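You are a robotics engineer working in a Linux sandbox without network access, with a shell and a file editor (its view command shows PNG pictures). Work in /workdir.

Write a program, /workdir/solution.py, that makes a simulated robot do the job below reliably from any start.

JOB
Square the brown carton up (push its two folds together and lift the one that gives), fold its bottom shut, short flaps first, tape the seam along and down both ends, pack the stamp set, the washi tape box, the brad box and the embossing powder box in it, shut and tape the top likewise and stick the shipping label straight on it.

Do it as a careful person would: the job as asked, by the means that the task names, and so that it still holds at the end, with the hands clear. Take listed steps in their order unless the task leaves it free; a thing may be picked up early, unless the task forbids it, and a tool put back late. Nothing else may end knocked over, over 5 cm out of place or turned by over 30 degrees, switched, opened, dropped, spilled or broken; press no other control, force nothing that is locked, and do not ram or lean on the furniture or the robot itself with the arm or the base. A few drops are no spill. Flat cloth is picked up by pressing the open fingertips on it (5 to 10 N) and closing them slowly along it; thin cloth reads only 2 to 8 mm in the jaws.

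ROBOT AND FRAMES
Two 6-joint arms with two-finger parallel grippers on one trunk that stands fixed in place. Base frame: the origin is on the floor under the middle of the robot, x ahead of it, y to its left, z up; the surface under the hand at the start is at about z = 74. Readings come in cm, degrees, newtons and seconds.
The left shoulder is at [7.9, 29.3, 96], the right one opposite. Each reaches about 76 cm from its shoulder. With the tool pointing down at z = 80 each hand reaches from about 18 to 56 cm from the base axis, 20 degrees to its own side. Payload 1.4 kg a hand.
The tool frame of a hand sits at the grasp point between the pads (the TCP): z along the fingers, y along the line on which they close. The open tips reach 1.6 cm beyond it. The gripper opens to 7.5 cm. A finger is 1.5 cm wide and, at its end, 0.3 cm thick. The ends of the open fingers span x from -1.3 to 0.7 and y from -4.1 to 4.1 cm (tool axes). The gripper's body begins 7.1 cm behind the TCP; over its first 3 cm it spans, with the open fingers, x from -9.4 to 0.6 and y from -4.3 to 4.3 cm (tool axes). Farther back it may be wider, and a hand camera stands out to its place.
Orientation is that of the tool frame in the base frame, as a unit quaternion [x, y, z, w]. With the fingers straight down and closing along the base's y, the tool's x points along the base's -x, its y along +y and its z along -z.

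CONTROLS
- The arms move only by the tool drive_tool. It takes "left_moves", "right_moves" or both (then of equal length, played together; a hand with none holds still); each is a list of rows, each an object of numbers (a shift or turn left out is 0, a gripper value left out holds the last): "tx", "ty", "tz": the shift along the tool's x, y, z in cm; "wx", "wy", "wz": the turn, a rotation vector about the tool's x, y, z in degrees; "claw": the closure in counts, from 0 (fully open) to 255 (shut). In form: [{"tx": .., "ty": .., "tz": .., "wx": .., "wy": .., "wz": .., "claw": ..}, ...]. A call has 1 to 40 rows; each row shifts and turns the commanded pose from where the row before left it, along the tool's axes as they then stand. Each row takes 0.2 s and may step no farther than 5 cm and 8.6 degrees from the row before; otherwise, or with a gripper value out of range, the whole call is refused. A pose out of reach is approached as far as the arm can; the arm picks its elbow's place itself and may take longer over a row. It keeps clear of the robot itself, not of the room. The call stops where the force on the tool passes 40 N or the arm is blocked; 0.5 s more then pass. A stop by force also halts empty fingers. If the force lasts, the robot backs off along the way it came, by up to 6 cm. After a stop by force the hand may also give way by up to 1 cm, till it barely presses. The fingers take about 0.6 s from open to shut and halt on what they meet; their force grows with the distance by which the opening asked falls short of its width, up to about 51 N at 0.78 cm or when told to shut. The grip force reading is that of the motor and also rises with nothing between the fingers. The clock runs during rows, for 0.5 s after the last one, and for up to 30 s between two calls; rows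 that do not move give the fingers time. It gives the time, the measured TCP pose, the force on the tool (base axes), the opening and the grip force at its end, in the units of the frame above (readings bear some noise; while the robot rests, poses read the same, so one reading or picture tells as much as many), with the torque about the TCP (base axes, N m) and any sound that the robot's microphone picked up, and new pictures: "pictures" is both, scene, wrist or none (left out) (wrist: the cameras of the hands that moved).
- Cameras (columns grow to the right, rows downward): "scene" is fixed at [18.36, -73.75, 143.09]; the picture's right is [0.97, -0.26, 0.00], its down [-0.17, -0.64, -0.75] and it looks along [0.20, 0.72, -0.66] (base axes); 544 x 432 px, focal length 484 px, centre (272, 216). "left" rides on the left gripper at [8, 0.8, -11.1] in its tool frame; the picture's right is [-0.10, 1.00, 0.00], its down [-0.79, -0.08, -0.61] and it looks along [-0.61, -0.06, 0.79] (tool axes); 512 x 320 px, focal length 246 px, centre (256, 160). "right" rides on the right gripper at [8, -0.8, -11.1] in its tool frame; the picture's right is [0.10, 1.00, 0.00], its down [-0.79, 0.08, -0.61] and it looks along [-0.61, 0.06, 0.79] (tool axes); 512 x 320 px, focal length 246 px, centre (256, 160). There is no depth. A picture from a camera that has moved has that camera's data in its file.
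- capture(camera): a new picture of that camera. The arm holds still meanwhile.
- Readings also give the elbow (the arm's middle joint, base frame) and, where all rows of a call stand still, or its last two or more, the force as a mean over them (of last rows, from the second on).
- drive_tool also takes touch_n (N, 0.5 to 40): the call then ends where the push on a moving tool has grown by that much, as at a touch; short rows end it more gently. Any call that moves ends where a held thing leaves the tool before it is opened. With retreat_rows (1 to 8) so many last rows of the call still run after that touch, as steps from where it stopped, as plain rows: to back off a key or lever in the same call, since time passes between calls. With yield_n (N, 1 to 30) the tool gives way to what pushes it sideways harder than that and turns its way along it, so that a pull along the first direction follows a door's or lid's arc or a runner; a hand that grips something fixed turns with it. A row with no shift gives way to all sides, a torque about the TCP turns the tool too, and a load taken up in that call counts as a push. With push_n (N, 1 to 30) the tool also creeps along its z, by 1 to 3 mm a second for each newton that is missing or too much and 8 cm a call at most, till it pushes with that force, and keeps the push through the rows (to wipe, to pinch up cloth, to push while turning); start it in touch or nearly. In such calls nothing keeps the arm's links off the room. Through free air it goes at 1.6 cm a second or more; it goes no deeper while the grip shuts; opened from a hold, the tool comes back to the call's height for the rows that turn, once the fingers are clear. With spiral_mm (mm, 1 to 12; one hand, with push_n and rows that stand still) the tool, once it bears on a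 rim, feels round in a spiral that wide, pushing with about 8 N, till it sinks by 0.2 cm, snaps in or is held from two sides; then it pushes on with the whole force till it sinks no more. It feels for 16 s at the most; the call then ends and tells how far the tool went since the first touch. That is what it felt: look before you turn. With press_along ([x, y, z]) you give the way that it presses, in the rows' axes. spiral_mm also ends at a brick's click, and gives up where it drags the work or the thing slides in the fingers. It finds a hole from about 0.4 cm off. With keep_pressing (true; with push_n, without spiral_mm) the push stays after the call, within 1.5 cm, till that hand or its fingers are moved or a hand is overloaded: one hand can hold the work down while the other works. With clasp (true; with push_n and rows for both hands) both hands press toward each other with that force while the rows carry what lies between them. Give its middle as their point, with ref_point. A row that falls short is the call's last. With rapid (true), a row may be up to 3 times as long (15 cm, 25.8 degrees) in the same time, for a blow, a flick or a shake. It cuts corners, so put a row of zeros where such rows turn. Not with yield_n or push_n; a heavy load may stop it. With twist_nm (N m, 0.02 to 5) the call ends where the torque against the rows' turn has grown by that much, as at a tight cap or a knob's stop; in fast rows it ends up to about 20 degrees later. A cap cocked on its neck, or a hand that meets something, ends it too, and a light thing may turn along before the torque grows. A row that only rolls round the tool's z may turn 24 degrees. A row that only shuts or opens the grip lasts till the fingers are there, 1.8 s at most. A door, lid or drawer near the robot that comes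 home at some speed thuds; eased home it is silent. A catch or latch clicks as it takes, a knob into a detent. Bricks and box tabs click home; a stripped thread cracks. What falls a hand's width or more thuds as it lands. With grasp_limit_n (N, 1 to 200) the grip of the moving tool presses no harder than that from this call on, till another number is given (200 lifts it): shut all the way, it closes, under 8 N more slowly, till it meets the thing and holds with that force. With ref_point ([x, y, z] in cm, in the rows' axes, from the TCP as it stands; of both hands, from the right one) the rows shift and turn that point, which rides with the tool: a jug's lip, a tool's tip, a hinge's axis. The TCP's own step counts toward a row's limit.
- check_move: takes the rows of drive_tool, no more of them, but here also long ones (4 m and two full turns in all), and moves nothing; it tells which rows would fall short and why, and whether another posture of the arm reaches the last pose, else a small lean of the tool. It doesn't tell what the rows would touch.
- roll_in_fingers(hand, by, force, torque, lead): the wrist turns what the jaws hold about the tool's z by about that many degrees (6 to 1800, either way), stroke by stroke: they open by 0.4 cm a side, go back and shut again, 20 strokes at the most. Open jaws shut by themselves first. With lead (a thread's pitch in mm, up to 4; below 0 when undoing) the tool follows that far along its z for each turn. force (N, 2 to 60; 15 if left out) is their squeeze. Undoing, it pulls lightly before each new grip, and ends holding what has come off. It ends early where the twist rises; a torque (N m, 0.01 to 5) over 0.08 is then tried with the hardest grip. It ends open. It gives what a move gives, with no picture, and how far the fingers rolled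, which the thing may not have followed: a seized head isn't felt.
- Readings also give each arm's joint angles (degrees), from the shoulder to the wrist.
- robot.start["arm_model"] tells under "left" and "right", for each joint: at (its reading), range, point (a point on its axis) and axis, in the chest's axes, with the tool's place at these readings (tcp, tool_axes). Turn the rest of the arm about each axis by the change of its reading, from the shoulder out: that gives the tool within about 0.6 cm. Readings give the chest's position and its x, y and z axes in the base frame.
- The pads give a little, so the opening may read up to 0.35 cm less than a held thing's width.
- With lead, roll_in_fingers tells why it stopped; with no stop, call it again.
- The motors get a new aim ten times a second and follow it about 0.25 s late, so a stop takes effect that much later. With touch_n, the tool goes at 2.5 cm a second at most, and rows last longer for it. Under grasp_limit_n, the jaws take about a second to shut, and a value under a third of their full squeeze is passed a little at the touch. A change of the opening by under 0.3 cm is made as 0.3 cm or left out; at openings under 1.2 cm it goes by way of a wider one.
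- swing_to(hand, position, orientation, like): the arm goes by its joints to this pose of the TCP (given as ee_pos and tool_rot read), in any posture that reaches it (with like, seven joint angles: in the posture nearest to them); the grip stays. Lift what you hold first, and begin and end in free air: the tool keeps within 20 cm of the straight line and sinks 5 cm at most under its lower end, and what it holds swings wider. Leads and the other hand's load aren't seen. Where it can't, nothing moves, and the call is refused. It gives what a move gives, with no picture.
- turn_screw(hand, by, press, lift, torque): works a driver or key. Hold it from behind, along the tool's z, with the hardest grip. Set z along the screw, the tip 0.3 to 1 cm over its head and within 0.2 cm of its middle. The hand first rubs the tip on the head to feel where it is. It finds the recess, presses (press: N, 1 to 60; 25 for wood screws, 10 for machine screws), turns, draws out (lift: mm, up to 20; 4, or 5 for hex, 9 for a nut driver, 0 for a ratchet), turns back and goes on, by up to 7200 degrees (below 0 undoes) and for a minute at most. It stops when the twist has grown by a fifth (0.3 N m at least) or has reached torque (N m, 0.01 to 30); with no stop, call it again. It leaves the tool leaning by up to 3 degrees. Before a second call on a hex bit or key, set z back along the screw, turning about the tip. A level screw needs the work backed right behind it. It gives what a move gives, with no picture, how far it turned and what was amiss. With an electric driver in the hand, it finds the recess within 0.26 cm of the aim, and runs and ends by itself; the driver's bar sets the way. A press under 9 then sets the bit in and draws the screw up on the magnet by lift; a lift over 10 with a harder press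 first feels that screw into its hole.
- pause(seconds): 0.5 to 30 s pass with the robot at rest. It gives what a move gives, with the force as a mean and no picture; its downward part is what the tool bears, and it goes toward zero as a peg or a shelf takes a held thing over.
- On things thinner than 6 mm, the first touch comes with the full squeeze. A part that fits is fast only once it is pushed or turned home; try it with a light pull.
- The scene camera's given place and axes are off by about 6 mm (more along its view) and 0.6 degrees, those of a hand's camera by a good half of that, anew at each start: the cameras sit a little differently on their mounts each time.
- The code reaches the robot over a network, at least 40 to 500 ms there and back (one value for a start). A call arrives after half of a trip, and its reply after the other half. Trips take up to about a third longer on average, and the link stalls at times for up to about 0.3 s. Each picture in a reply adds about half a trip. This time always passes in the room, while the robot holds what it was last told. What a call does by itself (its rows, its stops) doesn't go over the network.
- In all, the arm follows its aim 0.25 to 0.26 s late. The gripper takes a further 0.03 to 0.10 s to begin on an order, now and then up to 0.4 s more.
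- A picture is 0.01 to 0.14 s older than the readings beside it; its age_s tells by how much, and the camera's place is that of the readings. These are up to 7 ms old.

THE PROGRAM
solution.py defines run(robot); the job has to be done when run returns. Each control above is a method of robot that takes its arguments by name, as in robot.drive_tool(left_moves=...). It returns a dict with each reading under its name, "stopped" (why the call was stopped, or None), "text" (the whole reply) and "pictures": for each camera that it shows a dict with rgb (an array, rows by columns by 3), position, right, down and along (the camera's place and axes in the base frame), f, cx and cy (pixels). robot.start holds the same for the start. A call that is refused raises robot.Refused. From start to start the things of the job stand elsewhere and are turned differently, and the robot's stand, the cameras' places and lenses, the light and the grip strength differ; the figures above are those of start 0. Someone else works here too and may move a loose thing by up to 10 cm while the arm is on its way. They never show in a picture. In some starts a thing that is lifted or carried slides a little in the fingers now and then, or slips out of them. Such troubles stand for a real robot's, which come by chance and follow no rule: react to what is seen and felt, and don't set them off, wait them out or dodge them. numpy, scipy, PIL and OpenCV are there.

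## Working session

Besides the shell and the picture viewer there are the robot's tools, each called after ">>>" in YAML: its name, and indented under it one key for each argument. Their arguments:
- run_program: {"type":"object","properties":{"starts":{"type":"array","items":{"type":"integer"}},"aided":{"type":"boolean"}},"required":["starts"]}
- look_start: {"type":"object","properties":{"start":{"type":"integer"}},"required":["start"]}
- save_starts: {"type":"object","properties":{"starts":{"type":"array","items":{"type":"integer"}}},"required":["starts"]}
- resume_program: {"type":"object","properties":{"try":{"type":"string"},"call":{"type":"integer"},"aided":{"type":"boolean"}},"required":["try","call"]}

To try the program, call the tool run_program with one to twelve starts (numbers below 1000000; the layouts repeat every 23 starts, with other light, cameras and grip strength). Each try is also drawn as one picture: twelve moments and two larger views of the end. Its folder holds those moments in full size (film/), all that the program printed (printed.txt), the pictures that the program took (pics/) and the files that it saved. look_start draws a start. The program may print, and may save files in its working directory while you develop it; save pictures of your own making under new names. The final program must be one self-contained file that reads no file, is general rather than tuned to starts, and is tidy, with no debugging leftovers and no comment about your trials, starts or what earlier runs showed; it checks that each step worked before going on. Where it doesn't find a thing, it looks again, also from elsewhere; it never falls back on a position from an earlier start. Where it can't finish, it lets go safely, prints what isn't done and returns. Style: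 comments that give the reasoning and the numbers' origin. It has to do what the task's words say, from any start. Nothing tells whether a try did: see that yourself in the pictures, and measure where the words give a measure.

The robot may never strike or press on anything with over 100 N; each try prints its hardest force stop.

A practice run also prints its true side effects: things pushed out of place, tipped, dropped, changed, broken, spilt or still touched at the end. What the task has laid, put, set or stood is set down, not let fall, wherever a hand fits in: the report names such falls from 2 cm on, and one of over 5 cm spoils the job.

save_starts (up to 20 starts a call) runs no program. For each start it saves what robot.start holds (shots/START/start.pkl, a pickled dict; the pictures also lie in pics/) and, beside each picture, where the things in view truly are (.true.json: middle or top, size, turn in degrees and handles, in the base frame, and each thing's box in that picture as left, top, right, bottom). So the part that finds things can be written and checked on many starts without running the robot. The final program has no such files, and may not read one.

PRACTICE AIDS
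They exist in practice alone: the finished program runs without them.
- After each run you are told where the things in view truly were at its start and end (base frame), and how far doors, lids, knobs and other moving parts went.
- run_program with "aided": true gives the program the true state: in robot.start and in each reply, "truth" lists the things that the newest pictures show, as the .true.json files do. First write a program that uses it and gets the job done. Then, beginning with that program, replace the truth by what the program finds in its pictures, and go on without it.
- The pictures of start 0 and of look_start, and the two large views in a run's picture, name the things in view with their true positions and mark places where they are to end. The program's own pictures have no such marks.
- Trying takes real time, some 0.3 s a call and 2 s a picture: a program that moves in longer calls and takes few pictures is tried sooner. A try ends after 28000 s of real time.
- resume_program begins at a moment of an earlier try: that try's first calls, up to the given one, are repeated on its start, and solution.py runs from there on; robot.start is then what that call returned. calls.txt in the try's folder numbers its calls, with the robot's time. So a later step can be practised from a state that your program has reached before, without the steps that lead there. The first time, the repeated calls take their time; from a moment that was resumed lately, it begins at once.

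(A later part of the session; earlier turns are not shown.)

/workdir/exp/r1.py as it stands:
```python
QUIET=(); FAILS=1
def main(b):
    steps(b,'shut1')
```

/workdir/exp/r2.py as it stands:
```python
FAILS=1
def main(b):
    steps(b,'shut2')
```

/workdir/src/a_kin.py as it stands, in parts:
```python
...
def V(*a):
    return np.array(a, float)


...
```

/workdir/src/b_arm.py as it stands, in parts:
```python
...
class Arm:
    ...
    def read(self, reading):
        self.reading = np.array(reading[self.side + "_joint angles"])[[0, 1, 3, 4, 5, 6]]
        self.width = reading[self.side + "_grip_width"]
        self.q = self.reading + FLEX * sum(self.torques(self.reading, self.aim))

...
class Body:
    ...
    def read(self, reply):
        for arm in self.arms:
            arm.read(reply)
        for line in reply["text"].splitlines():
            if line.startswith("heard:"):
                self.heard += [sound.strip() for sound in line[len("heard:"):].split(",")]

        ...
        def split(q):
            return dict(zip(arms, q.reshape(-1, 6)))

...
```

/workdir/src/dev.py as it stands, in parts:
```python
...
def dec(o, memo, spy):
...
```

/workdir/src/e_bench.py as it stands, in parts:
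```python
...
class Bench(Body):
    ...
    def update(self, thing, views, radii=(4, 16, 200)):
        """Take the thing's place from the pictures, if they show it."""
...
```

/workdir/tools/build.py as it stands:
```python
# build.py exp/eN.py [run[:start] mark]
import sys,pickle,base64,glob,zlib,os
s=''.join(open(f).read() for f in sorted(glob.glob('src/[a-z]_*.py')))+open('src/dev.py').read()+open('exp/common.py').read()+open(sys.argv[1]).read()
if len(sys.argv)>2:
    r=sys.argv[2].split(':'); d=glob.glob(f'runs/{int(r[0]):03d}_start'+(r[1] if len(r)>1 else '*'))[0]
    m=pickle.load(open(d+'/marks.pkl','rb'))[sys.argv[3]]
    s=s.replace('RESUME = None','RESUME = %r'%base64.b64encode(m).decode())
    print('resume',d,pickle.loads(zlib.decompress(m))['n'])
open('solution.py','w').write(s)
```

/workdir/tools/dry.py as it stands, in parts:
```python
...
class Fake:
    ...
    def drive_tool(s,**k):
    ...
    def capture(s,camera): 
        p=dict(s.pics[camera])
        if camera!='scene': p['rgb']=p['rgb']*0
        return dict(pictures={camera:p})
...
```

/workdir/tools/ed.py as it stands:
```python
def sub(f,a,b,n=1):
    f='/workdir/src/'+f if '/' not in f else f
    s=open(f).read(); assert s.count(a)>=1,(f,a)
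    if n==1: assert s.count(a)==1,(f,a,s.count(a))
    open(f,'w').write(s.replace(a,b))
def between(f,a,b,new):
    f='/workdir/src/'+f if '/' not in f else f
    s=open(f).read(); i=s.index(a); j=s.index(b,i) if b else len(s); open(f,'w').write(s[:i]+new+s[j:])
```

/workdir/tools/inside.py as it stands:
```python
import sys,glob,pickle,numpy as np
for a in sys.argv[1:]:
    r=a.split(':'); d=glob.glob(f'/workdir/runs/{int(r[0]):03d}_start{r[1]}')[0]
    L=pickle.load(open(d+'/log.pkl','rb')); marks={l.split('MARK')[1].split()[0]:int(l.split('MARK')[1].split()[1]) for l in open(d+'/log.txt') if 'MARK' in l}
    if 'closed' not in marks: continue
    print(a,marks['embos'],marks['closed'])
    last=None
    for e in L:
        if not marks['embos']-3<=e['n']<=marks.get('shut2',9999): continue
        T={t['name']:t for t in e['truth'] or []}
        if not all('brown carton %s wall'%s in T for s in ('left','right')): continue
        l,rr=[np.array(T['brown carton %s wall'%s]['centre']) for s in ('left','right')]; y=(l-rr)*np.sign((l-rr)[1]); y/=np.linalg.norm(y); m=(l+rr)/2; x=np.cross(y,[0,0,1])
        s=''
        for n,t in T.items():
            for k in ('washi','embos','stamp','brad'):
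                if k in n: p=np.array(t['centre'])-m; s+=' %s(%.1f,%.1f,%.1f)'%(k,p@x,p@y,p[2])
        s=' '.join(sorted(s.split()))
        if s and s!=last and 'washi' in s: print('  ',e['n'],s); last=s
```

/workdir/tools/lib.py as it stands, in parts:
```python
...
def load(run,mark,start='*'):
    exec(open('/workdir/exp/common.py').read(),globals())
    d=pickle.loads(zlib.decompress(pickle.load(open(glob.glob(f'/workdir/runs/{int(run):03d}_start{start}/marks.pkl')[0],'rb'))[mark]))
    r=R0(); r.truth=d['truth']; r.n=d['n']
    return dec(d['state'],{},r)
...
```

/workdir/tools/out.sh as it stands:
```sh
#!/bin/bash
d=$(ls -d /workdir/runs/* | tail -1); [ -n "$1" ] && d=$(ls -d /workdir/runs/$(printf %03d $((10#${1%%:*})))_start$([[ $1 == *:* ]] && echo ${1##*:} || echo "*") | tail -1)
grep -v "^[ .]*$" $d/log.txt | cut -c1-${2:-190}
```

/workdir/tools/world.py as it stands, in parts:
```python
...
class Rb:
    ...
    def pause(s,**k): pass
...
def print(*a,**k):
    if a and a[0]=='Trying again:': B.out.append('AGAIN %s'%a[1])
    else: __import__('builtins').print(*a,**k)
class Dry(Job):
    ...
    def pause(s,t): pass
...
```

```bash
cd /workdir && cat src/dev.py; grep -n "_ridges" -r src | head; tail -20 runs/112_start12/log.txt
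```

```text
# ------------------------------------------------------------------ dev only
import pickle, base64, zlib, traceback, time
np.set_printoptions(precision=2, suppress=True, linewidth=200)
RESUME = None
import builtins
LOG = open('log.txt', 'w', buffering=1)
def print(*a, **k): builtins.print(*a, file=LOG, **k)
CAL = None

def enc(o, memo):
    if isinstance(o, Spy): return ('__spy__',)
    if isinstance(o, functools.partial): return ('__partial__', enc(o.func, memo), enc(o.args, memo))
    if type(o).__name__ == 'method': return ('__method__', enc(o.__self__, memo), o.__name__)
    if isinstance(o, (list, tuple)) and not hasattr(o, '_fields'): return type(o)(enc(x, memo) for x in o)
    if isinstance(o, dict): return ('__dict__', [(enc(k, memo), enc(v, memo)) for k, v in o.items()])
    if type(o).__name__ in globals() and globals()[type(o).__name__] is type(o) and hasattr(o, '__dict__'):
        if id(o) in memo: return ('__ref__', id(o))
        memo[id(o)] = 1
        return ('__obj__', id(o), type(o).__name__, enc({k: v for k, v in o.__dict__.items() if not k.startswith('_')}, memo))
    return o

def dec(o, memo, spy):
    if isinstance(o, tuple) and len(o) and isinstance(o[0], str):
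        if o[0] == '__spy__': return spy
        if o[0] == '__partial__': return functools.partial(dec(o[1], memo, spy), *dec(o[2], memo, spy))
        if o[0] == '__method__': return getattr(dec(o[1], memo, spy), o[2])
        if o[0] == '__dict__': return {dec(k, memo, spy): dec(v, memo, spy) for k, v in o[1]}
        if o[0] == '__ref__': return memo[o[1]]
        if o[0] == '__obj__':
            memo[o[1]] = x = object.__new__(globals()[o[2]]); x.__dict__.update(dec(o[3], memo, spy)); return x
    if isinstance(o, (list, tuple)): return type(o)(dec(x, memo, spy) for x in o)
    if isinstance(o, dict): return {k: dec(v, memo, spy) for k, v in o.items()}
    return o

class Spy:
    def __init__(s, robot):
        s.r = robot; s.start = robot.start; s.Refused = robot.Refused; s.n = 0; s.truth = {}; s.marks = {}; s.log = []; s.last = {}
        s.take(robot.start, 'start')
    def take(s, r, tag):
        if 'left_ee_pos' in r: s.last = {k: v for k, v in r.items() if k not in ('pictures', 'truth', 'text')}
        for t in r.get('truth') or []: s.truth[t['name']] = t
        if r.get('pictures'):
            pics = {k: dict(v, rgb=cv2.imencode('.png', v['rgb'])[1]) for k, v in r['pictures'].items()}
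            s.log.append(dict(n=s.n, tag=tag, pictures=pics, truth=r.get('truth'), last=s.last))
        if r.get('stopped') or 'short' in r.get('text', '') or 'sound' in r.get('text', '') or 'heard' in r.get('text', ''):
            print('   >>#%d' % s.n, [l[:230] for l in r['text'].split('\n') if not l.startswith(('left_', 'right_', 'chest', 'time_s', 'right joints', 'left joints', 'pictures', 'stops so'))])
        return r
    def __getattr__(s, name):
        f = getattr(s.r, name)
        def call(**k):
            r = f(**k); s.n += 1
            return s.take(r, k.get('camera', name))
        return call
    def mark(s, name, state):
        s.marks[name] = zlib.compress(pickle.dumps(dict(n=s.n, truth=s.truth, last=s.last, state=enc(state, {}))))
        print('MARK', name, s.n, 't', s.last.get('time_s'))
    def resume(s):
        d = pickle.loads(zlib.decompress(base64.b64decode(RESUME))); s.n, s.truth, s.last = d['n'], d['truth'], d['last']
        return dec(d['state'], {}, s)
    def save(s):
        pickle.dump(s.marks, open('marks.pkl', 'wb')); pickle.dump(s.log, open('log.pkl', 'wb'))

def tell(b, *arms, tag=''):
    for a in arms or b.arms:
        print('#%d' % b.robot.n, tag, a.side[0], 'aim', np.round(a.aim.p, 1), 'err', a.point() - a.aim.p, np.round(rotvec(a.pose()[1] @ a.aim.R.T), 1), 'push', np.round(a.push(), 1), 'w', a.width, 'q', np.round(a.q).astype(int))

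def snap(b, *cams):
    for c in cams: b.robot.capture(camera=c)

def angles(b, *cams):
    snap(b, *cams); T = b.robot.truth
    print('#%d   ang' % b.robot.n, ' '.join(f"{''.join(w[0] for w in n.split()[2:])}={t['now']:.0f}" for n, t in sorted(T.items()) if 'now' in t and not n.endswith(('back wall', 'left wall'))), [v for k, v in T.get('brown carton', {}).items() if k in ('centre', 'yaw', 'tilt')])

def run(robot):
    spy = Spy(robot); b = None
    try:
        b = spy.resume() if RESUME else begin(spy)
        main(b)
    except Exception:
        print(traceback.format_exc()[-700:]); builtins.print('FAILED', b.done, traceback.format_exc()[-90:])
        for c in ('scene', 'left', 'right'): robot.capture(camera=c)
    finally:
        pass
        spy.save()
src/d_see.py:27:def find_ridges(rgb):
src/d_see.py:68:        self._blobs, self._ridges = {}, {}
src/d_see.py:156:        if blur in self._ridges:
src/d_see.py:157:            return self._ridges[blur]
src/d_see.py:159:        for ridge in find_ridges(self.rgb) if blur == 1 else self.ridges(1):
src/d_see.py:164:        return self._ridges.setdefault(blur, np.array(maps))
ile "solution.py", line 960, in flap_angle
    scores.append(sum(view.along(view.ridges(4), pieces)[0].sum()
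                  ~~~^^^^^^^^^^^^^^^^^^^^^^^^^^^^^^^^^^^^^^^^^^^^
                      for view, pieces in zip(views, carton_pieces(trial, views, [4 + k]))))
                      ^^^^^^^^^^^^^^^^^^^^^^^^^^^^^^^^^^^^^^^^^^^^^^^^^^^^^^^^^^^^^^^^^^^^^
  File "solution.py", line 960, in <genexpr>
    scores.append(sum(view.along(view.ridges(4), pieces)[0].sum()
                                 ~~~~~~~~~~~^^^
  File "solution.py", line 823, in ridges
    if blur in self._ridges:
               ^^^^^^^^^^^^
AttributeError: 'View' object has no attribute '_ridges'. Did you mean: 'ridges'?
```

```bash
cd /workdir && python - <<'EOF'
exec(open('tools/ed.py').read())
sub('src/dev.py',"x.__dict__.update(dec(o[3], memo, spy)); return x","x.__dict__.update(dec(o[3], memo, spy), **(dict(_blobs={}, _ridges={}) if o[2] == 'View' else {})); return x")
EOF
python tools/build.py exp/r1.py 111:12 up
```

```text
resume runs/111_start12 138
```

>>> resume_program:
  try: "111_start12"
  call: 138
  aided: true

```text
start 12: the program ran to its end; ended at 520 s after 119 calls; force stops 0; side effects: tape gun was pushed out of place; picture: runs/113_start12/film.png
truly, at the start (base frame, cm): stamp set middle [26.4, 1.6, 75.5], turned 79.0 degrees; brown carton inside top [37.5, -16.2, 81.3], turned -100.0 degrees; washi tape box middle [36.7, 8.0, 75.9], turned -7.0 degrees; brad box middle [33.9, -0.9, 75.2], turned 102.0 degrees; embossing powder box middle [45.9, 2.7, 75.7], turned -2.0 degrees; shipping label middle [56.2, 6.6, 81.5], turned -93.0 degrees; brown carton left bottom flap middle [34.4, -12.5, 74.8], turned to 0.0 degrees (shut 90.0, open 0.0); brown carton front bottom flap middle [33.4, -15.4, 74.2], turned to 0.0 degrees (shut 90.0, open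 0.0); brown carton back bottom flap middle [30.9, -29.2, 75.1], turned to 0.0 degrees (shut 90.0, open 0.0); brown carton left wall middle [42.2, -14.0, 74.8], turned to 2.0 degrees (shut 90.0, open 0.0); brown carton right bottom flap middle [30.7, -32.2, 74.4], turned to -0.0 degrees (shut 90.0, open 0.0); brown carton back wall middle [39.1, -30.7, 75.1], turned to 178.0 degrees (shut 90.0, open 0.0); brown carton right wall middle [38.6, -33.7, 74.4], turned to 2.0 degrees (shut 90.0, open 0.0); brown carton left top flap middle [50.1, -15.4, 74.8], turned to 0.0 degrees (shut 90.0, open 0.0); brown carton front top flap middle [49.9, -18.5, 74.2], turned to 0.0 degrees (shut 90.0, open 0.0); brown carton back top flap middle [47.4, -32.2, 75.1], turned to 0.0 degrees (shut 90.0, open 0.0)
truly, at the end (base frame, cm): brown carton middle [33.5, -17.9, 85.9], turned -69.0 degrees; stamp set middle [26.4, 1.6, 75.5], turned 79.0 degrees; brown carton inside top [40.2, -15.3, 90.1], turned -69.0 degrees; washi tape box middle [36.7, 8.0, 75.9], turned -7.0 degrees; brad box middle [33.9, -0.9, 75.2], turned 102.0 degrees; embossing powder box middle [45.9, 2.7, 75.7], turned -2.0 degrees; shipping label middle [56.2, 6.6, 81.5], turned -93.0 degrees; brown carton front bottom flap middle [36.1, -16.9, 93.0], turned to 51.0 degrees (shut 90.0, open 0.0); brown carton left bottom flap middle [37.8, -9.5, 90.0], turned to 95.6 degrees (shut 90.0, open 0.0); brown carton back bottom flap middle [44.5, -14.4, 92.9], turned to 52.9 degrees (shut 90.0, open 0.0); brown carton right bottom flap middle [42.8, -21.8, 89.8], turned to 99.0 degrees (shut 90.0, open 0.0); brown carton left wall middle [36.7, -6.1, 85.9], turned to 87.2 degrees (shut 90.0, open 0.0); brown carton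 right wall middle [44.0, -25.1, 85.9], turned to 87.2 degrees (shut 90.0, open 0.0); brown carton back wall middle [47.1, -13.3, 85.9], turned to 92.8 degrees (shut 90.0, open 0.0); brown carton front top flap middle [33.5, -17.8, 77.5], turned to 0.9 degrees (shut 90.0, open 0.0); brown carton left top flap middle [36.7, -6.1, 77.9], turned to 0.0 degrees (shut 90.0, open 0.0)
truly, parts that move: brown carton left bottom flap turns from 90 (shut) to 0 (open) degrees: 0 at the start, 0 to 157.3 on the way, 95.6 at the end; brown carton front bottom flap turns from 90 (shut) to 0 (open) degrees: 0 at the start, -2.9 to 87.8 on the way, 51 at the end; brown carton back bottom flap turns from 90 (shut) to 0 (open) degrees: 0 at the start, -3.8 to 90.6 on the way, 52.9 at the end; brown carton left wall turns from 90 (shut) to 0 (open) degrees: 2 at the start, 2 to 88.5 on the way, 87.2 at the end; brown carton right bottom flap turns from 90 (shut) to 0 (open) degrees: -0 at the start, -0 to 163.3 on the way, 99 at the end; brown carton back wall turns from 90 (shut) to 0 (open) degrees: 178 at the start, 91.3 to 178 on the way, 92.8 at the end; brown carton right wall turns from 90 (shut) to 0 (open) degrees: 2 at the start, 2 to 88.7 on the way, 87.2 at the end; brown carton left top flap turns from 90 (shut) to 0 (open) degrees: 0 at the start, 0 to 0 on the way, 0 at the end
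```

```bash
cd /workdir && tools/out.sh 113:12 130 | head -90
```

```text
#138 flaps [-3.0 -3.0 0.0 0.0] true(41.8,-17.8,85.9,-2.5) s87 b:0/-0/0/0 t:0/-0/1/0
#138 bring -40.9 C(40.0,-16.0,15.0 s86) 2.7 
#143 check C(41.2,-18.3,-2.3 s86) 0.39 0.98 
#145 clamp 20.3 ((38 15) (38 15)) [-0.1 -0.2 0.3] [-0.3 0.2 -0.3] 
#146 carried true(40.6,-15.8,86.8,14.9) s88 b:0/-0/0/0 t:0/-0/1/0
#147 carried true(40.5,-15.8,86.0,15.1) s88 b:0/-0/0/0 t:0/-0/1/0
#154 watch C(39.9,-16.2,15.5 s86) 0.46 [-3.0 -3.0 0.0 0.0] true(40.5,-15.8,85.9,15.1) s88 b:0/-0/0/0 t:0/-0/1/0
#154 flaps [-3.0 -3.0 0.0 3.0] true(40.5,-15.8,85.9,15.1) s88 b:0/-0/0/0 t:0/-0/1/0
#154 ways ([-39.9 -9.6 -3.5] [19.9 -9.9 1.7]) -2.8 2.7 
#159 check C(40.0,-16.1,14.8 s86) 0.41 0.98 
#162 pair right 8.8 4.8 C(39.9,-16.2,15.5 s86) [0.0 -0.0 -0.3] 
#163 pair right 17.0 4.9 C(39.9,-16.2,15.5 s86) [0.2 -0.4 -0.3] 
#164 pair right 20.2 4.8 C(39.9,-16.3,15.5 s86) [0.2 -0.8 -0.1] 
#165 pair right 24.8 4.8 C(39.9,-16.2,15.5 s86) [0.2 -0.7 -0.2] 
#166 pair right 29.7 4.7 C(39.9,-16.2,15.5 s86) [0.3 -0.7 -0.2] 
#167 pair right 37.1 4.8 C(39.9,-16.3,15.5 s86) [0.2 -0.7 -0.2] 
#169 pair left -0.68 5.1 C(39.9,-16.3,15.5 s86) [-0.1 0.1 -0.0] 
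#170 pair left 8.3 5.1 C(39.9,-16.3,15.5 s86) [-0.1 0.2 -0.0] 
#171 pair left 11.2 4.5 C(39.9,-16.3,15.5 s86) [0.1 0.8 -0.4] 
#172 pair left 14.0 4.5 C(39.9,-16.3,15.5 s86) [0.1 0.9 -0.7] 
#173 pair left 19.4 4.5 C(39.9,-16.3,15.5 s86) [0.0 0.9 -0.9] 
#174 pair left 25.3 4.6 C(39.9,-16.2,15.5 s86) [0.0 1.1 -1.0] 
#175 pair left 32.2 4.5 C(39.9,-16.2,15.5 s86) [0.0 1.2 -1.1] 
#176 pair left 40.8 4.5 C(39.9,-16.2,15.5 s86) [-0.1 1.3 -1.1] 
#177 pair left 51.5 4.5 C(39.9,-16.2,15.5 s86) [-0.0 1.3 -0.9] 
#178 pair left 64.2 4.4 C(39.9,-16.3,15.5 s86) [-0.1 1.2 -0.8] 
#180 pair right 31.9 4.6 C(39.9,-16.3,15.5 s86) [0.3 -0.9 -0.0] 
#181 pair right 35.1 4.6 C(39.9,-16.3,15.5 s86) [0.4 -0.8 0.1] 
#182 pair right 40.2 4.7 C(39.9,-16.4,15.5 s86) [0.4 -0.7 0.0] 
#183 pair right 43.9 4.7 C(39.9,-16.4,15.5 s86) [0.4 -0.7 0.1] 
#184 pair right 48.4 4.7 C(39.9,-16.4,15.5 s86) [0.4 -0.7 0.2] 
#185 pair right 56.1 4.8 C(39.9,-16.4,15.5 s86) [0.4 -0.4 0.1] 
#186 pair right 62.9 4.8 C(39.9,-16.4,15.5 s86) [0.4 -0.2 0.3] 
#187 pair right 67.5 4.7 C(39.9,-16.4,15.5 s86) [0.4 -0.1 0.5] 
#189 pair left 62.0 5.1 C(39.9,-16.4,15.5 s86) [-0.1 0.2 0.4] 
#190 pair left 63.4 5.2 C(39.9,-16.3,15.5 s86) [-0.0 -0.1 1.0] 
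#191 pair left 66.8 5.2 C(39.9,-16.3,15.5 s86) [-0.0 -0.2 0.8] 
#192 pair left 68.3 5.3 C(39.9,-16.2,15.5 s86) [0.1 -0.3 1.0] 
#196 flat true(40.5,-15.7,85.9,17.5) s87 b:91/86/-2/-2 t:0/-0/1/0
#196 pair left 93.6 4.8 C(39.9,-16.2,15.5 s86) [-0.2 0.3 -0.4] 
#196 pair right 91.4 5.0 C(39.9,-16.2,15.5 s86) [0.1 -0.1 -0.2] 
#196 pair left 93.6 4.8 C(39.9,-16.2,15.5 s86) [-0.2 0.3 -0.4] 
#196 pair right 91.4 5.0 C(39.9,-16.2,15.5 s86) [0.1 -0.1 -0.2] 
#203 watch C(39.9,-16.2,17.7 s86) 0.43 [-3.0 54.0 0.0 54.0] true(40.5,-15.7,85.9,17.2) s87 b:50/46/-2/-2 t:0/-0/1/0
#203 flaps [-3.0 39.0 0.0 48.0] true(40.5,-15.7,85.9,17.2) s87 b:50/46/-2/-2 t:0/-0/1/0
#207 check C(39.8,-16.1,17.7 s86) 0.44 0.99 
#209 shorts [-0.1 0.5 0.0] [-0.0 -0.5 0.2] true(40.5,-15.6,85.9,17.4) s88 b:157/158/-2/-2 t:0/-0/1/0
#217 watch C(39.6,-15.8,19.2 s90) 0.37 [-3.0 88.0 0.0 88.0] true(40.2,-15.7,85.9,19.1) s88 b:96/99/-1/-1 t:0/-0/1/1
#217 flaps [-3.0 96.0 0.0 99.0] true(40.2,-15.7,85.9,19.1) s88 b:96/99/-1/-1 t:0/-0/1/1
#217 ways ([-52.0 0.0 0.0] [19.6 -41.8 80.4]) 0 4.0 
#222 check C(39.6,-16.1,19.3 s90) 0.54 1.0 
#227 pair right 6.5 5.8 C(39.6,-15.8,19.2 s90) [0.2 -0.0 -0.1] 
#228 pair right 18.3 5.7 C(39.5,-15.8,19.2 s90) [-0.2 -0.1 -0.2] 
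#229 pair right 27.8 5.7 C(39.6,-15.8,19.2 s90) [-0.2 -0.0 -0.0] 
#230 pair right 39.4 5.6 C(39.6,-15.8,19.2 s90) [-0.1 -0.1 -0.1] 
#232 pair left 2.9 5.3 C(39.6,-15.8,19.2 s90) [-0.2 0.2 -0.7] 
#233 pair left 12.2 5.3 C(39.6,-15.8,19.2 s90) [0.5 0.5 -1.0] 
#234 pair left 13.4 5.3 C(39.6,-15.8,19.2 s90) [1.3 0.3 -0.7] 
#235 pair left 18.3 5.2 C(39.6,-15.8,19.2 s90) [1.0 0.2 -0.8] 
#236 pair left 28.5 5.2 C(39.6,-15.8,19.2 s90) [0.7 0.2 -0.9] 
#237 pair left 44.6 5.1 C(39.6,-15.8,19.2 s90) [0.4 0.2 -1.0] 
#238 pair left 64.5 5.1 C(39.6,-15.8,19.2 s90) [0.3 0.2 -1.1] 
#240 pair right 40.7 5.5 C(39.6,-15.8,19.2 s90) [-0.5 -0.1 -0.1] 
#241 pair right 50.3 5.4 C(39.5,-15.8,19.2 s90) [-0.5 0.0 0.0] 
#242 pair right 59.1 5.4 C(39.6,-15.8,19.2 s90) [-0.2 -0.0 0.2] 
#243 pair right 69.1 5.4 C(39.6,-15.8,19.2 s90) [-0.1 -0.0 0.1] 
#245 pair left 64.2 5.1 C(39.6,-15.8,19.2 s90) [0.9 -0.1 -0.0] 
#246 pair left 69.8 5.1 C(39.6,-15.8,19.2 s90) [0.7 -0.1 0.4] 
#250 flat true(40.5,-15.6,85.9,20.4) s87 b:96/99/86/91 t:0/-0/0/1
#250 pair left 92.9 4.8 C(39.6,-15.8,19.2 s90) [0.3 0.1 -0.3] 
#250 pair right 91.3 5.0 C(39.6,-15.8,19.2 s90) [-0.1 -0.2 -0.2] 
#250 pair left 92.9 4.8 C(39.6,-15.8,19.2 s90) [0.3 0.1 -0.3] 
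#250 pair right 91.3 5.0 C(39.6,-15.8,19.2 s90) [-0.1 -0.2 -0.2] 
#257 watch C(39.6,-15.5,20.8 s90) 0.47 [54.0 96.0 54.0 99.0] true(40.4,-15.6,85.9,21.0) s87 b:96/99/51/53 t:0/-0/1/1
#257 flaps [51.0 96.0 54.0 99.0] true(40.4,-15.6,85.9,21.0) s87 b:96/99/51/53 t:0/-0/1/1
   real 146 s cpu 59 MARK shut1 257 t 520.0
```

```bash
cd /workdir && python tools/build.py exp/r2.py 111:16 stamp
```

```text
resume runs/111_start16 502
```

>>> resume_program:
  try: "111_start16"
  call: 502
  aided: true

```text
start 16: the program ran to its end; ended at 1693 s after 279 calls; force stops 0; side effects: none; picture: runs/114_start16/film.png
truly, at the start (base frame, cm): brown carton middle [48.6, -15.3, 74.2], turned -118.0 degrees; stamp set middle [40.2, 1.9, 75.5], turned -114.0 degrees; brown carton inside top [44.8, -13.3, 81.3], turned -118.0 degrees; washi tape box middle [37.3, 11.6, 75.9], turned 2.0 degrees; brad box middle [53.1, 1.6, 75.2], turned -144.0 degrees; embossing powder box middle [52.2, 10.7, 75.7], turned -10.0 degrees; shipping label middle [64.6, 6.6, 81.5], turned -85.0 degrees; brown carton back bottom flap middle [34.6, -23.8, 75.1], turned to 0.0 degrees (shut 90.0, open 0.0); brown carton right bottom flap middle [33.6, -26.6, 74.4], turned to -0.0 degrees (shut 90.0, open 0.0); brown carton front bottom flap middle [41.1, -11.4, 74.2], turned to 0.0 degrees (shut 90.0, open 0.0); brown carton left bottom flap middle [42.9, -8.9, 74.8], turned to 0.0 degrees (shut 90.0, open 0.0); brown carton back wall middle [42.1, -27.7, 75.1], turned to 178.0 degrees (shut 90.0, open 0.0); brown carton right wall middle [40.6, -30.4, 74.4], turned to 2.0 degrees (shut 90.0, open 0.0); brown carton left wall middle [50.0, -12.6, 74.8], turned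 to 2.0 degrees (shut 90.0, open 0.0); brown carton back top flap middle [49.5, -31.6, 75.1], turned to 0.0 degrees (shut 90.0, open 0.0); brown carton right top flap middle [47.7, -34.1, 74.4], turned to -0.0 degrees (shut 90.0, open 0.0)
truly, at the end (base frame, cm): brown carton middle [46.5, -21.4, 79.0], turned -77.0 degrees; stamp set middle [44.8, -28.0, 76.2], turned 100.0 degrees; embossing powder box middle [43.1, -20.8, 76.3], turned 100.0 degrees; shipping label middle [64.6, 6.6, 81.5], turned -85.0 degrees; brown carton left top flap middle [38.2, -16.9, 83.1], turned to 95.3 degrees (shut 90.0, open 0.0); brown carton back top flap middle [35.4, -24.8, 86.0], turned to 52.7 degrees (shut 90.0, open 0.0); brown carton front top flap middle [43.7, -22.1, 86.0], turned to 52.9 degrees (shut 90.0, open 0.0); brown carton left wall middle [37.2, -13.5, 79.0], turned to 87.2 degrees (shut 90.0, open 0.0); brown carton right top flap middle [41.0, -29.9, 83.5], turned to 88.7 degrees (shut 90.0, open 0.0); brown carton back wall middle [32.7, -25.4, 79.0], turned to 92.8 degrees (shut 90.0, open 0.0); brown carton left bottom flap middle [38.2, -17.0, 74.5], turned to 89.7 degrees (shut 90.0, open 0.0); brown carton right wall middle [41.9, -33.3, 79.0], turned to 87.2 degrees (shut 90.0, open 0.0); red tape gun middle [47.7, -57.9, 76.9], turned 20.0 degrees; label feeder middle [67.2, 6.8, 77.7], turned -85.0 degrees
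truly, parts that move: brown carton back bottom flap turns from 90 (shut) to 0 (open) degrees: 0 at the start, -3.8 to 90.6 on the way, 90 at the end; brown carton right bottom flap turns from 90 (shut) to 0 (open) degrees: -0 at the start, -0 to 162.4 on the way, 89.7 at the end; brown carton front bottom flap turns from 90 (shut) to 0 (open) degrees: 0 at the start, -2.8 to 90.5 on the way, 90 at the end; brown carton left bottom flap turns from 90 (shut) to 0 (open) degrees: 0 at the start, 0 to 157.7 on the way, 89.7 at the end; brown carton back wall turns from 90 (shut) to 0 (open) degrees: 178 at the start, 45 to 178 on the way, 92.8 at the end; brown carton right wall turns from 90 (shut) to 0 (open) degrees: 2 at the start, 2 to 135 on the way, 87.2 at the end; brown carton left wall turns from 90 (shut) to 0 (open) degrees: 2 at the start, 2 to 135 on the way, 87.2 at the end; brown carton back top flap turns from 90 (shut) to 0 (open) degrees: 0 at the start, -0.2 to 90.3 on the way, 52.7 at the end
```

```bash
cd /workdir && tools/out.sh 114:16 150 | grep -v "confirm\|check\|seize" | head -70; python tools/inside.py 114:16
```

```text
#505 relay washi [37.3 11.7 2.8] 180 8 (left ((0 0 0) 4.0) ([36.1 11.0 -90.0] 0)) 4.0 
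#538 watch C(40.6,-23.8,13.4 s90) 0.36 [0.0 -27.0 0.0 -21.0] true(40.3,-24.1,79.0,13.0) s87 b:93/90/90/90 t:-26/-20/-0/1
#545 slot washi [0.0 0.2 0.3] 
#548 inside washi 34.6 
   real 38 s cpu 5 MARK washi 548 t 1233.6
#551 relay brad  [53.2 1.6 34.9] 112 8 (left ((-30 0 -15) 3.0) ([51.1 1.0 -30.0] 0)) 4.0 
#588 watch C(40.5,-24.0,13.8 s90) 0.34 [0.0 -27.0 0.0 -21.0] true(40.3,-24.1,79.0,13.0) s87 b:90/90/90/90 t:-26/-20/-0/1
#593 slot brad  [0.2 0.0 0.5] 
#596 inside brad  25.9 
   real 42 s cpu 5 MARK brad 596 t 1324.4
#599 relay embos [52.2 10.8 -10.5] 166 8 (left ((-15 0 0) 4.0) ([43.6 3.5 -60.0] 0)) 4.0 
#636 watch C(39.8,-23.9,15.0 s90) 0.38 [0.0 -27.0 0.0 -21.0] true(39.5,-24.1,79.0,14.2) s87 b:90/90/90/90 t:-26/-20/-1/0
#642 slot embos [-0.1 0.4 0.7] 
#643 slid [0.0 0.5 0.7] 
#646 inside embos 33.4 
   real 46 s cpu 6 MARK embos 646 t 1420.4
#651 end washi 6.2 576 
#654 down [0.2 0.2 0.5] 
#655 shoved [-0.1 0.8 0.1] 
#657 end washi 4.2 550 
#662 end embos 5.5 539 
#665 down [0.2 0.1 0.4] 
#666 shoved [0.1 0.9 0.2] 
#668 end embos 5.0 517 
   real 18 s cpu 5 MARK closed 668 t 1459.2
#673 watch C(39.7,-24.2,14.4 s90) 0.4 [0.0 -27.0 0.0 -21.0] true(39.5,-24.2,79.0,13.9) s87 b:90/90/90/90 t:-26/-20/-1/0
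#673 flaps [-3.0 -27.0 3.0 -21.0] true(39.5,-24.2,79.0,13.9) s87 b:90/90/90/90 t:-26/-20/-1/0
#673 flaps [-3.0 -27.0 3.0 -21.0] true(39.5,-24.2,79.0,13.9) s87 b:90/90/90/90 t:-26/-20/-1/0
#673 ways ([-39.9 -9.6 -3.5] [19.9 -9.9 1.7]) -2.8 3.2 
#718 flat true(39.5,-23.6,79.0,12.5) s87 b:90/90/90/90 t:94/86/-1/0
#725 watch C(39.6,-23.4,12.9 s90) 0.31 [-3.0 54.0 3.0 54.0] true(39.5,-23.6,79.0,12.5) s87 b:90/90/90/90 t:52/47/-1/0
#725 flaps [-3.0 51.0 3.0 45.0] true(39.5,-23.6,79.0,12.5) s87 b:90/90/90/90 t:52/47/-1/0
#734 shorts [0.6 0.8 0.3] [0.3 0.1 0.4] true(39.5,-23.6,79.0,12.5) s87 b:90/90/90/90 t:149/132/-2/0
#742 watch C(39.5,-23.6,13.8 s90) 0.36 [-3.0 88.0 3.0 88.0] true(39.2,-23.5,79.0,13.4) s87 b:90/90/90/90 t:95/90/-1/0
#742 flaps [-3.0 93.0 3.0 90.0] true(39.2,-23.5,79.0,13.4) s87 b:90/90/90/90 t:95/90/-1/0
#742 ways ([-62.0 0.0 0.0] [13.3 -36.0 82.8]) 0 2.4 
#774 flat true(39.4,-23.4,79.0,14.2) s87 b:90/90/90/90 t:95/90/90/90
#781 watch C(39.7,-23.8,14.2 s90) 0.4 [54.0 93.0 54.0 90.0] true(39.5,-23.4,79.0,13.4) s87 b:90/90/90/90 t:95/89/53/53
#781 flaps [51.0 93.0 54.0 90.0] true(39.5,-23.4,79.0,13.4) s87 b:90/90/90/90 t:95/89/53/53
   real 146 s cpu 41 MARK shut2 781 t 1691.2
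114:16 646 668
   646 brad(-2.2,-6.5,-3.1) embos(4.0,1.9,-2.7) stamp(3.9,-5.7,-2.8) washi(-2.5,2.5,-2.4)
   657 brad(-2.2,-6.6,-3.1) embos(4.0,2.0,-2.7) stamp(3.9,-5.6,-2.8) washi(-2.7,0.6,-2.5)
   668 brad(-2.1,-6.6,-3.1) embos(4.1,1.8,-2.7) stamp(4.0,-5.7,-2.8) washi(-2.7,0.6,-2.5)
   722 brad(-2.2,-6.5,-3.1) embos(4.1,1.7,-2.7) stamp(4.0,-5.6,-2.8) washi(-2.7,0.6,-2.5)
   739 brad(-2.1,-6.6,-3.1) embos(4.1,1.7,-2.7) stamp(4.0,-5.7,-2.8) washi(-2.7,0.5,-2.5)
   778 embos(4.1,1.7,-2.7) stamp(4.0,-5.7,-2.8) washi(-2.7,0.5,-2.5)
```

```bash
cd /workdir && cat > /tmp/g.py <<'EOF'
import pickle,sys,glob
for a in sys.argv[1:]:
    r=a.split(':'); d=glob.glob(f'/workdir/runs/{int(r[0]):03d}_start{r[1]}')[0]
    L=pickle.load(open(d+'/log.pkl','rb')); last=None
    for e in L:
        for t in e['truth'] or []:
            if t['name']=='red tape gun':
                s={k:v for k,v in t.items() if k in('centre','yaw','tilt','handles','size')}
                if s!=last: print(e['n'],s); last=s
EOF
python /tmp/g.py 111:19 | tail -8; grep -n "stage" runs/111_start19/log.txt; grep -l "held thing left" runs/*/log.txt | while read f; do echo $f $(grep -c "held thing left" $f); done
```

```text
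488 {'centre': [49.9, -58.9, 76.9], 'size': [30.7, 12.5, 5.8], 'yaw': 19.0, 'tilt': 0, 'handles': [[41.6, -63.6, 76.9]]}
504 {'centre': [58.9, -41.0, 103.1], 'size': [30.7, 12.5, 5.8], 'yaw': 118.0, 'tilt': 92, 'handles': [[59.5, -42.5, 112.5]]}
511 {'centre': [58.9, -41.0, 103.2], 'size': [30.7, 12.5, 5.8], 'yaw': 118.0, 'tilt': 92, 'handles': [[59.5, -42.5, 112.5]]}
545 {'centre': [50.5, -59.5, 76.9], 'size': [30.7, 12.5, 5.8], 'yaw': 18.0, 'tilt': 0, 'handles': [[42.1, -64.0, 76.9]]}
993 {'centre': [56.9, -45.2, 96.3], 'size': [30.7, 12.5, 5.8], 'yaw': 110.0, 'tilt': 95, 'handles': [[57.2, -47.1, 105.6]]}
996 {'centre': [56.9, -45.2, 96.3], 'size': [30.7, 12.5, 5.8], 'yaw': 110.0, 'tilt': 95, 'handles': [[57.2, -47.0, 105.6]]}
998 {'centre': [57.0, -45.1, 96.3], 'size': [30.7, 12.5, 5.8], 'yaw': 110.0, 'tilt': 95, 'handles': [[57.2, -47.0, 105.6]]}
1043 {'centre': [50.3, -72.7, 76.9], 'size': [30.7, 12.5, 5.8], 'yaw': -29.0, 'tilt': 0, 'handles': [[41.3, -69.6, 76.9]]}
3:#56 stage [47.9 -51.8 12.1] [48.2 -58.4 22.1] 3.2 
6:   real 15 s cpu 0 MARK staged 68 t 126.0
runs/097_start13/log.txt 2
runs/101_start8/log.txt 4
runs/111_start19/log.txt 2
```

```bash
cd /workdir && for r in 097_start13 101_start8; do echo == $r; grep -B4 -A8 "held thing left" runs/$r/log.txt | grep -v "^#.*pair" | cut -c1-170 | head -48; done; python /tmp/g.py 97:13 101:8 | tail -12
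```

```text
== 097_start13
#410 flaps [0.0 -27.0 0.0 -27.0] true(39.8,-13.5,79.0,-6.2) s89 b:94/97/90/90 t:-24/-25/0/1
   real 28 s cpu 13 MARK spread 410 t 982.1
#413 relay stamp [32.2 10.7 -40.8] 81 8 (left ((-15 0 0) 3.6) ([26.3 -1.5 -90.0] 0)) 2.9 
#420 seize stamp 4.8 [0.1 -0.1 -0.0] 
   >>#421 ['stopped in row 4 (left hand): the held thing left the tool; the commanded pose is now the measured one']
Trying again: stopped in row 4 (left hand): the held thing left the tool; the commanded pose is now the measured one
#431 watch C(40.3,-13.7,-6.0 s90) 0.49 [0.0 -27.0 0.0 -27.0] true(39.8,-13.5,79.0,-6.2) s89 b:94/97/90/90 t:-24/-25/0/1
#434 relay stamp [31.9 10.4 -47.5] 82 8 (left ((-15 0 0) 4.0) ([26.3 -1.5 -90.0] 0)) 3.1 
#442 seize stamp 4.8 [0.2 -0.1 -0.1] 
#461 seize stamp 4.8 [-0.0 -0.0 -0.1] 
#472 slot stamp [-0.3 0.3 0.4] 
#475 inside stamp 33.0 
   real 81 s cpu 18 MARK stamp 475 t 1119.2
#478 relay washi [28.8 20.3 1.3] 173 8 (left ((15 0 0) 4.0) ([26.3 13.5 60.0] 0)) 4.0 
== 101_start8
   real 48 s cpu 23 MARK spread 437 t 967.8
#440 relay stamp [47.8 -5.4 -16.9] 59 8 (right ((-15 0 0) 4.0) ([48.0 -6.5 -60.0] 0)) 4.0 
#447 seize stamp 4.7 [-0.0 -0.1 -0.0] 
#466 seize stamp 4.8 [-0.1 0.1 -0.2] 
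   >>#467 ['stopped in row 4 (right hand): the held thing left the tool; the commanded pose is now the measured one']
Trying again: stopped in row 4 (right hand): the held thing left the tool; the commanded pose is now the measured one
#479 watch C(40.5,-29.8,12.1 s90) 0.39 [0.0 -24.0 0.0 -24.0] true(40.7,-29.9,79.0,11.9) s87 b:93/94/90/90 t:-24/-22/-0/1
#479 followed washi [40.2 4.3 -37.8] 
#490 seize stamp 4.8 [0.0 0.1 -0.0] 
#494 watch C(40.5,-30.0,12.7 s90) 0.29 [0.0 -24.0 0.0 -24.0] true(40.7,-29.9,79.0,11.9) s87 b:93/94/90/90 t:-24/-22/-0/1
#502 slot stamp [-0.1 -0.1 0.2] 
#505 inside stamp 35.2 
   real 59 s cpu 11 MARK stamp 505 t 1090.5
#515 seize washi 4.4 [-0.2 -0.2 -0.1] 
--
   >>#838 ['heard: rip']
   >>#839 ['heard: snap']
   >>#846 ['heard: rip']
Trying again: the roller does not find the far rim
   >>#853 ['heard: snap, thud', 'stopped in row 27 (right hand): the held thing left the tool; the commanded pose is now the measured one']
Trying again: stopped in row 27 (right hand): the held thing left the tool; the commanded pose is now the measured one
#864 watch C(41.8,-20.9,-3.8 s90) 0.082 [90.0 90.0 90.0 93.0] true(36.9,-2.9,79.0,7.9) s87 b:90/90/90/90 t:90/90/90/90
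#869 watch C(27.6,-25.2,0.1 s90) 0.12 [54.0 90.0 54.0 93.0] true(36.9,-2.9,79.0,7.9) s87 b:90/90/90/90 t:90/90/90/90
#874 watch C(36.2,-2.9,8.6 s90) 0.38 [90.0 90.0 90.0 93.0] true(36.9,-2.9,79.0,7.9) s87 b:90/90/90/90 t:90/90/90/90
#874 bring -67.8 C(44.0,-22.0,35.0 s90) 2.8 
#883 clamp 20.6 ((38 15) (30 30)) [0.3 0.0 0.0] [0.3 0.1 0.1] 
#884 carried true(44.4,-21.8,79.4,30.0) s87 b:90/90/90/90 t:90/90/90/90
#885 carried true(44.5,-21.9,79.0,29.7) s87 b:90/90/90/90 t:90/90/90/90
#892 watch C(44.3,-22.5,30.8 s90) 0.37 [90.0 90.0 90.0 93.0] true(44.6,-21.9,79.0,30.5) s87 b:90/90/90/90 t:90/90/90/90
335 {'centre': [44.0, -47.8, 76.9], 'size': [30.7, 12.5, 5.8], 'yaw': 36.0, 'tilt': 0, 'handles': [[37.5, -54.7, 76.9]]}
4 {'centre': [52.4, -56.8, 76.9], 'size': [30.7, 12.5, 5.8], 'yaw': 10.0, 'tilt': 0, 'handles': [[43.5, -60.2, 76.9]]}
71 {'centre': [53.1, -62.6, 76.9], 'size': [30.7, 12.5, 5.8], 'yaw': 23.0, 'tilt': 0, 'handles': [[45.2, -67.9, 76.9]]}
305 {'centre': [58.3, -43.2, 103.9], 'size': [30.7, 12.5, 5.8], 'yaw': 123.0, 'tilt': 91, 'handles': [[59.0, -44.5, 113.3]]}
310 {'centre': [58.3, -43.2, 103.9], 'size': [30.7, 12.5, 5.8], 'yaw': 123.0, 'tilt': 91, 'handles': [[59.1, -44.5, 113.2]]}
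344 {'centre': [53.7, -62.3, 76.9], 'size': [30.7, 12.5, 5.8], 'yaw': 24.0, 'tilt': 0, 'handles': [[45.9, -67.7, 76.9]]}
815 {'centre': [59.7, -45.0, 96.9], 'size': [30.7, 12.5, 5.8], 'yaw': 120.0, 'tilt': 91, 'handles': [[60.4, -46.3, 106.3]]}
817 {'centre': [59.7, -44.9, 96.9], 'size': [30.7, 12.5, 5.8], 'yaw': 120.0, 'tilt': 91, 'handles': [[60.4, -46.3, 106.3]]}
820 {'centre': [59.7, -44.9, 96.9], 'size': [30.7, 12.5, 5.8], 'yaw': 120.0, 'tilt': 91, 'handles': [[60.4, -46.2, 106.3]]}
861 {'centre': [37.7, -32.5, 78.1], 'size': [30.7, 12.5, 5.8], 'yaw': -1.0, 'tilt': 90, 'handles': [[29.0, -32.3, 74.3]]}
889 {'centre': [41.8, -36.7, 79.1], 'size': [30.7, 12.5, 5.8], 'yaw': -47.0, 'tilt': 86, 'handles': [[35.3, -30.0, 77.3]]}
891 {'centre': [42.0, -36.6, 78.9], 'size': [30.7, 12.5, 5.8], 'yaw': -46.0, 'tilt': 90, 'handles': [[35.5, -29.9, 77.2]]}
```

```bash
cd /workdir && cat > exp/p1.py <<'EOF'
def begin(spy): return spy
def main(r):
    def show():
        for c in ('scene','right'): r.capture(camera=c)
        t=r.truth['red tape gun']; builtins.print({k:t[k] for k in ('centre','yaw','tilt','handles')}, r.last['right_grip_width'], r.last['right_finger_force'], r.last['right_ee_pos'], r.last['right_contact_force'])
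    r.pause(seconds=0.5); show()
    R=Rotation.from_quat(r.last['right_tool_rot']).as_matrix(); d=R.T@V(0,0,-1.0)
    for k in range(4):
        rep=r.drive_tool(right_moves=[dict(tx=d[0],ty=d[1],tz=d[2])]*(4 if k==0 else 2)); builtins.print(rep['stopped']); show()
EOF
python tools/build.py exp/p1.py
```

```text
(no output)
```

>>> resume_program:
  try: "111_start19"
  call: 1029
  aided: true

```text
start 19: the program ran to its end; ended at 1962 s after 15 calls; force stops 0; side effects: none; picture: runs/115_start19/film.png
truly, at the start (base frame, cm): stamp set middle [41.1, 0.3, 75.5], turned -62.0 degrees; brown carton inside top [38.3, -15.8, 81.3], turned -90.0 degrees; washi tape box middle [35.0, 10.3, 75.9], turned 0.0 degrees; brad box middle [51.6, 3.4, 75.2], turned 120.0 degrees; embossing powder box middle [59.3, -6.8, 75.7], turned 103.0 degrees; shipping label middle [61.0, 6.2, 81.5], turned -90.0 degrees; brown carton back bottom flap middle [34.1, -29.7, 75.1], turned to 0.0 degrees (shut 90.0, open 0.0); brown carton front bottom flap middle [34.1, -15.8, 74.2], turned to 0.0 degrees (shut 90.0, open 0.0); brown carton left bottom flap middle [34.5, -12.7, 74.8], turned to 0.0 degrees (shut 90.0, open 0.0); brown carton right bottom flap middle [34.5, -32.8, 74.4], turned to -0.0 degrees (shut 90.0, open 0.0); brown carton back wall middle [42.5, -29.7, 75.1], turned to 178.0 degrees (shut 90.0, open 0.0); brown carton left wall middle [42.5, -12.7, 74.8], turned to 2.0 degrees (shut 90.0, open 0.0); brown carton right wall middle [42.5, -32.8, 74.4], turned to 2.0 degrees (shut 90.0, open 0.0); brown carton back top flap middle [50.9, -29.7, 75.1], turned to 0.0 degrees (shut 90.0, open 0.0); brown carton front top flap middle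 [50.9, -15.8, 74.2], turned to 0.0 degrees (shut 90.0, open 0.0); brown carton left top flap middle [50.5, -12.7, 74.8], turned to 0.0 degrees (shut 90.0, open 0.0)
truly, at the end (base frame, cm): stamp set middle [49.9, -25.2, 76.2], turned -56.0 degrees; brown carton inside top [43.2, -22.6, 74.8], turned -54.0 degrees; washi tape box middle [40.6, -24.4, 76.5], turned 128.0 degrees; brad box middle [45.9, -29.4, 75.9], turned -53.0 degrees; embossing powder box middle [45.1, -19.5, 76.3], turned -56.0 degrees; shipping label middle [61.0, 6.2, 81.5], turned -90.0 degrees; red tape gun middle [51.2, -71.5, 76.9], turned -18.0 degrees; folded purple t-shirt middle [38.4, -82.0, 77.0], turned -89.0 degrees; folded purple t-shirt middle [39.1, -81.5, 75.0], turned -92.0 degrees; brown carton right wall middle [49.3, -31.1, 79.0], turned to 87.6 degrees (shut 90.0, open 0.0); brown carton right top flap middle [47.1, -28.3, 83.4], turned to 90.0 degrees (shut 90.0, open 0.0); brown carton back wall middle [37.7, -27.3, 79.0], turned to 92.4 degrees (shut 90.0, open 0.0); brown carton back top flap middle [40.6, -25.2, 83.8], turned to 90.2 degrees (shut 90.0, open 0.0); purple t-shirt middle [76.4, -91.9, 77.2], its own corners (two of the hem, then the upper outer ends) [[67.4, -94.4, 74.4], [75.8, -95.6, 74.1], [83.8, -99.0, 74.3], [72.7, -83.2, 74.8]], the middle of its top edge [84.3, -87.5, 75.0], 22% lying open; brown carton back bottom flap middle [40.6, -25.2, 74.2], turned to 90.0 degrees (shut 90.0, open 0.0); brown carton front top flap middle [46.1, -20.5, 83.8], turned to 90.3 degrees (shut 90.0, open 0.0)
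truly, parts that move: brown carton back bottom flap turns from 90 (shut) to 0 (open) degrees: 0 at the start, -2.4 to 90.6 on the way, 90 at the end; brown carton front bottom flap turns from 90 (shut) to 0 (open) degrees: 0 at the start, -2.8 to 90.5 on the way, 90 at the end; brown carton left bottom flap turns from 90 (shut) to 0 (open) degrees: 0 at the start, 0 to 158 on the way, 89.7 at the end; brown carton right bottom flap turns from 90 (shut) to 0 (open) degrees: -0 at the start, -0 to 163.9 on the way, 89.7 at the end; brown carton back wall turns from 90 (shut) to 0 (open) degrees: 178 at the start, 45 to 178 on the way, 92.4 at the end; brown carton left wall turns from 90 (shut) to 0 (open) degrees: 2 at the start, 2 to 135 on the way, 87.6 at the end; brown carton right wall turns from 90 (shut) to 0 (open) degrees: 2 at the start, 2 to 135 on the way, 87.6 at the end; brown carton back top flap turns from 90 (shut) to 0 (open) degrees: 0 at the start, 0 to 90.4 on the way, 90.2 at the end
{'centre': [51.0, -59.7, 89.7], 'yaw': 16.0, 'tilt': 60, 'handles': [[42.2, -63.2, 91.0]]} 2.18 51.1 [45.1, -63.58, 92.31] [0.9, -0.7, -2.5]
None
{'centre': [51.1, -59.8, 85.6], 'yaw': 16.0, 'tilt': 59, 'handles': [[42.3, -63.3, 86.9]]} 2.18 50.8 [45.3, -63.67, 88.17] [-0.8, -0.2, -2.7]
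stopped in row 2 (right hand): the held thing left the tool; the commanded pose is now the measured one
{'centre': [51.2, -71.5, 76.9], 'yaw': -18.0, 'tilt': 0, 'handles': [[41.8, -70.2, 76.9]]} 0.0 39.2 [46.67, -64.49, 90.72] [-1.7, 1.3, 1.7]
None
{'centre': [51.2, -71.5, 76.9], 'yaw': -18.0, 'tilt': 0, 'handles': [[41.8, -70.2, 76.9]]} 0.0 39.4 [46.59, -64.42, 88.82] [-1.6, 1.1, 1.8]
None
{'centre': [51.2, -71.5, 76.9], 'yaw': -18.0, 'tilt': 0, 'handles': [[41.8, -70.2, 76.9]]} 0.0 39.4 [46.84, -64.7, 86.9] [-0.6, 1.3, 1.1]
```

```bash
cd /workdir; cat runs/115_start19/printed.txt; ls runs/115_start19/pics | grep png | tr '\n' ' '
```

```text
{'centre': [51.0, -59.7, 89.7], 'yaw': 16.0, 'tilt': 60, 'handles': [[42.2, -63.2, 91.0]]} 2.18 51.1 [45.1, -63.58, 92.31] [0.9, -0.7, -2.5]
None
{'centre': [51.1, -59.8, 85.6], 'yaw': 16.0, 'tilt': 59, 'handles': [[42.3, -63.3, 86.9]]} 2.18 50.8 [45.3, -63.67, 88.17] [-0.8, -0.2, -2.7]
stopped in row 2 (right hand): the held thing left the tool; the commanded pose is now the measured one
{'centre': [51.2, -71.5, 76.9], 'yaw': -18.0, 'tilt': 0, 'handles': [[41.8, -70.2, 76.9]]} 0.0 39.2 [46.67, -64.49, 90.72] [-1.7, 1.3, 1.7]
None
{'centre': [51.2, -71.5, 76.9], 'yaw': -18.0, 'tilt': 0, 'handles': [[41.8, -70.2, 76.9]]} 0.0 39.4 [46.59, -64.42, 88.82] [-1.6, 1.1, 1.8]
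None
{'centre': [51.2, -71.5, 76.9], 'yaw': -18.0, 'tilt': 0, 'handles': [[41.8, -70.2, 76.9]]} 0.0 39.4 [46.84, -64.7, 86.9] [-0.6, 1.3, 1.1]
1094_scene.png 1095_right.png 1097_scene.png 1098_right.png 1100_scene.png 1101_right.png 1103_scene.png 1104_right.png 1106_scene.png 1107_right.png 
```

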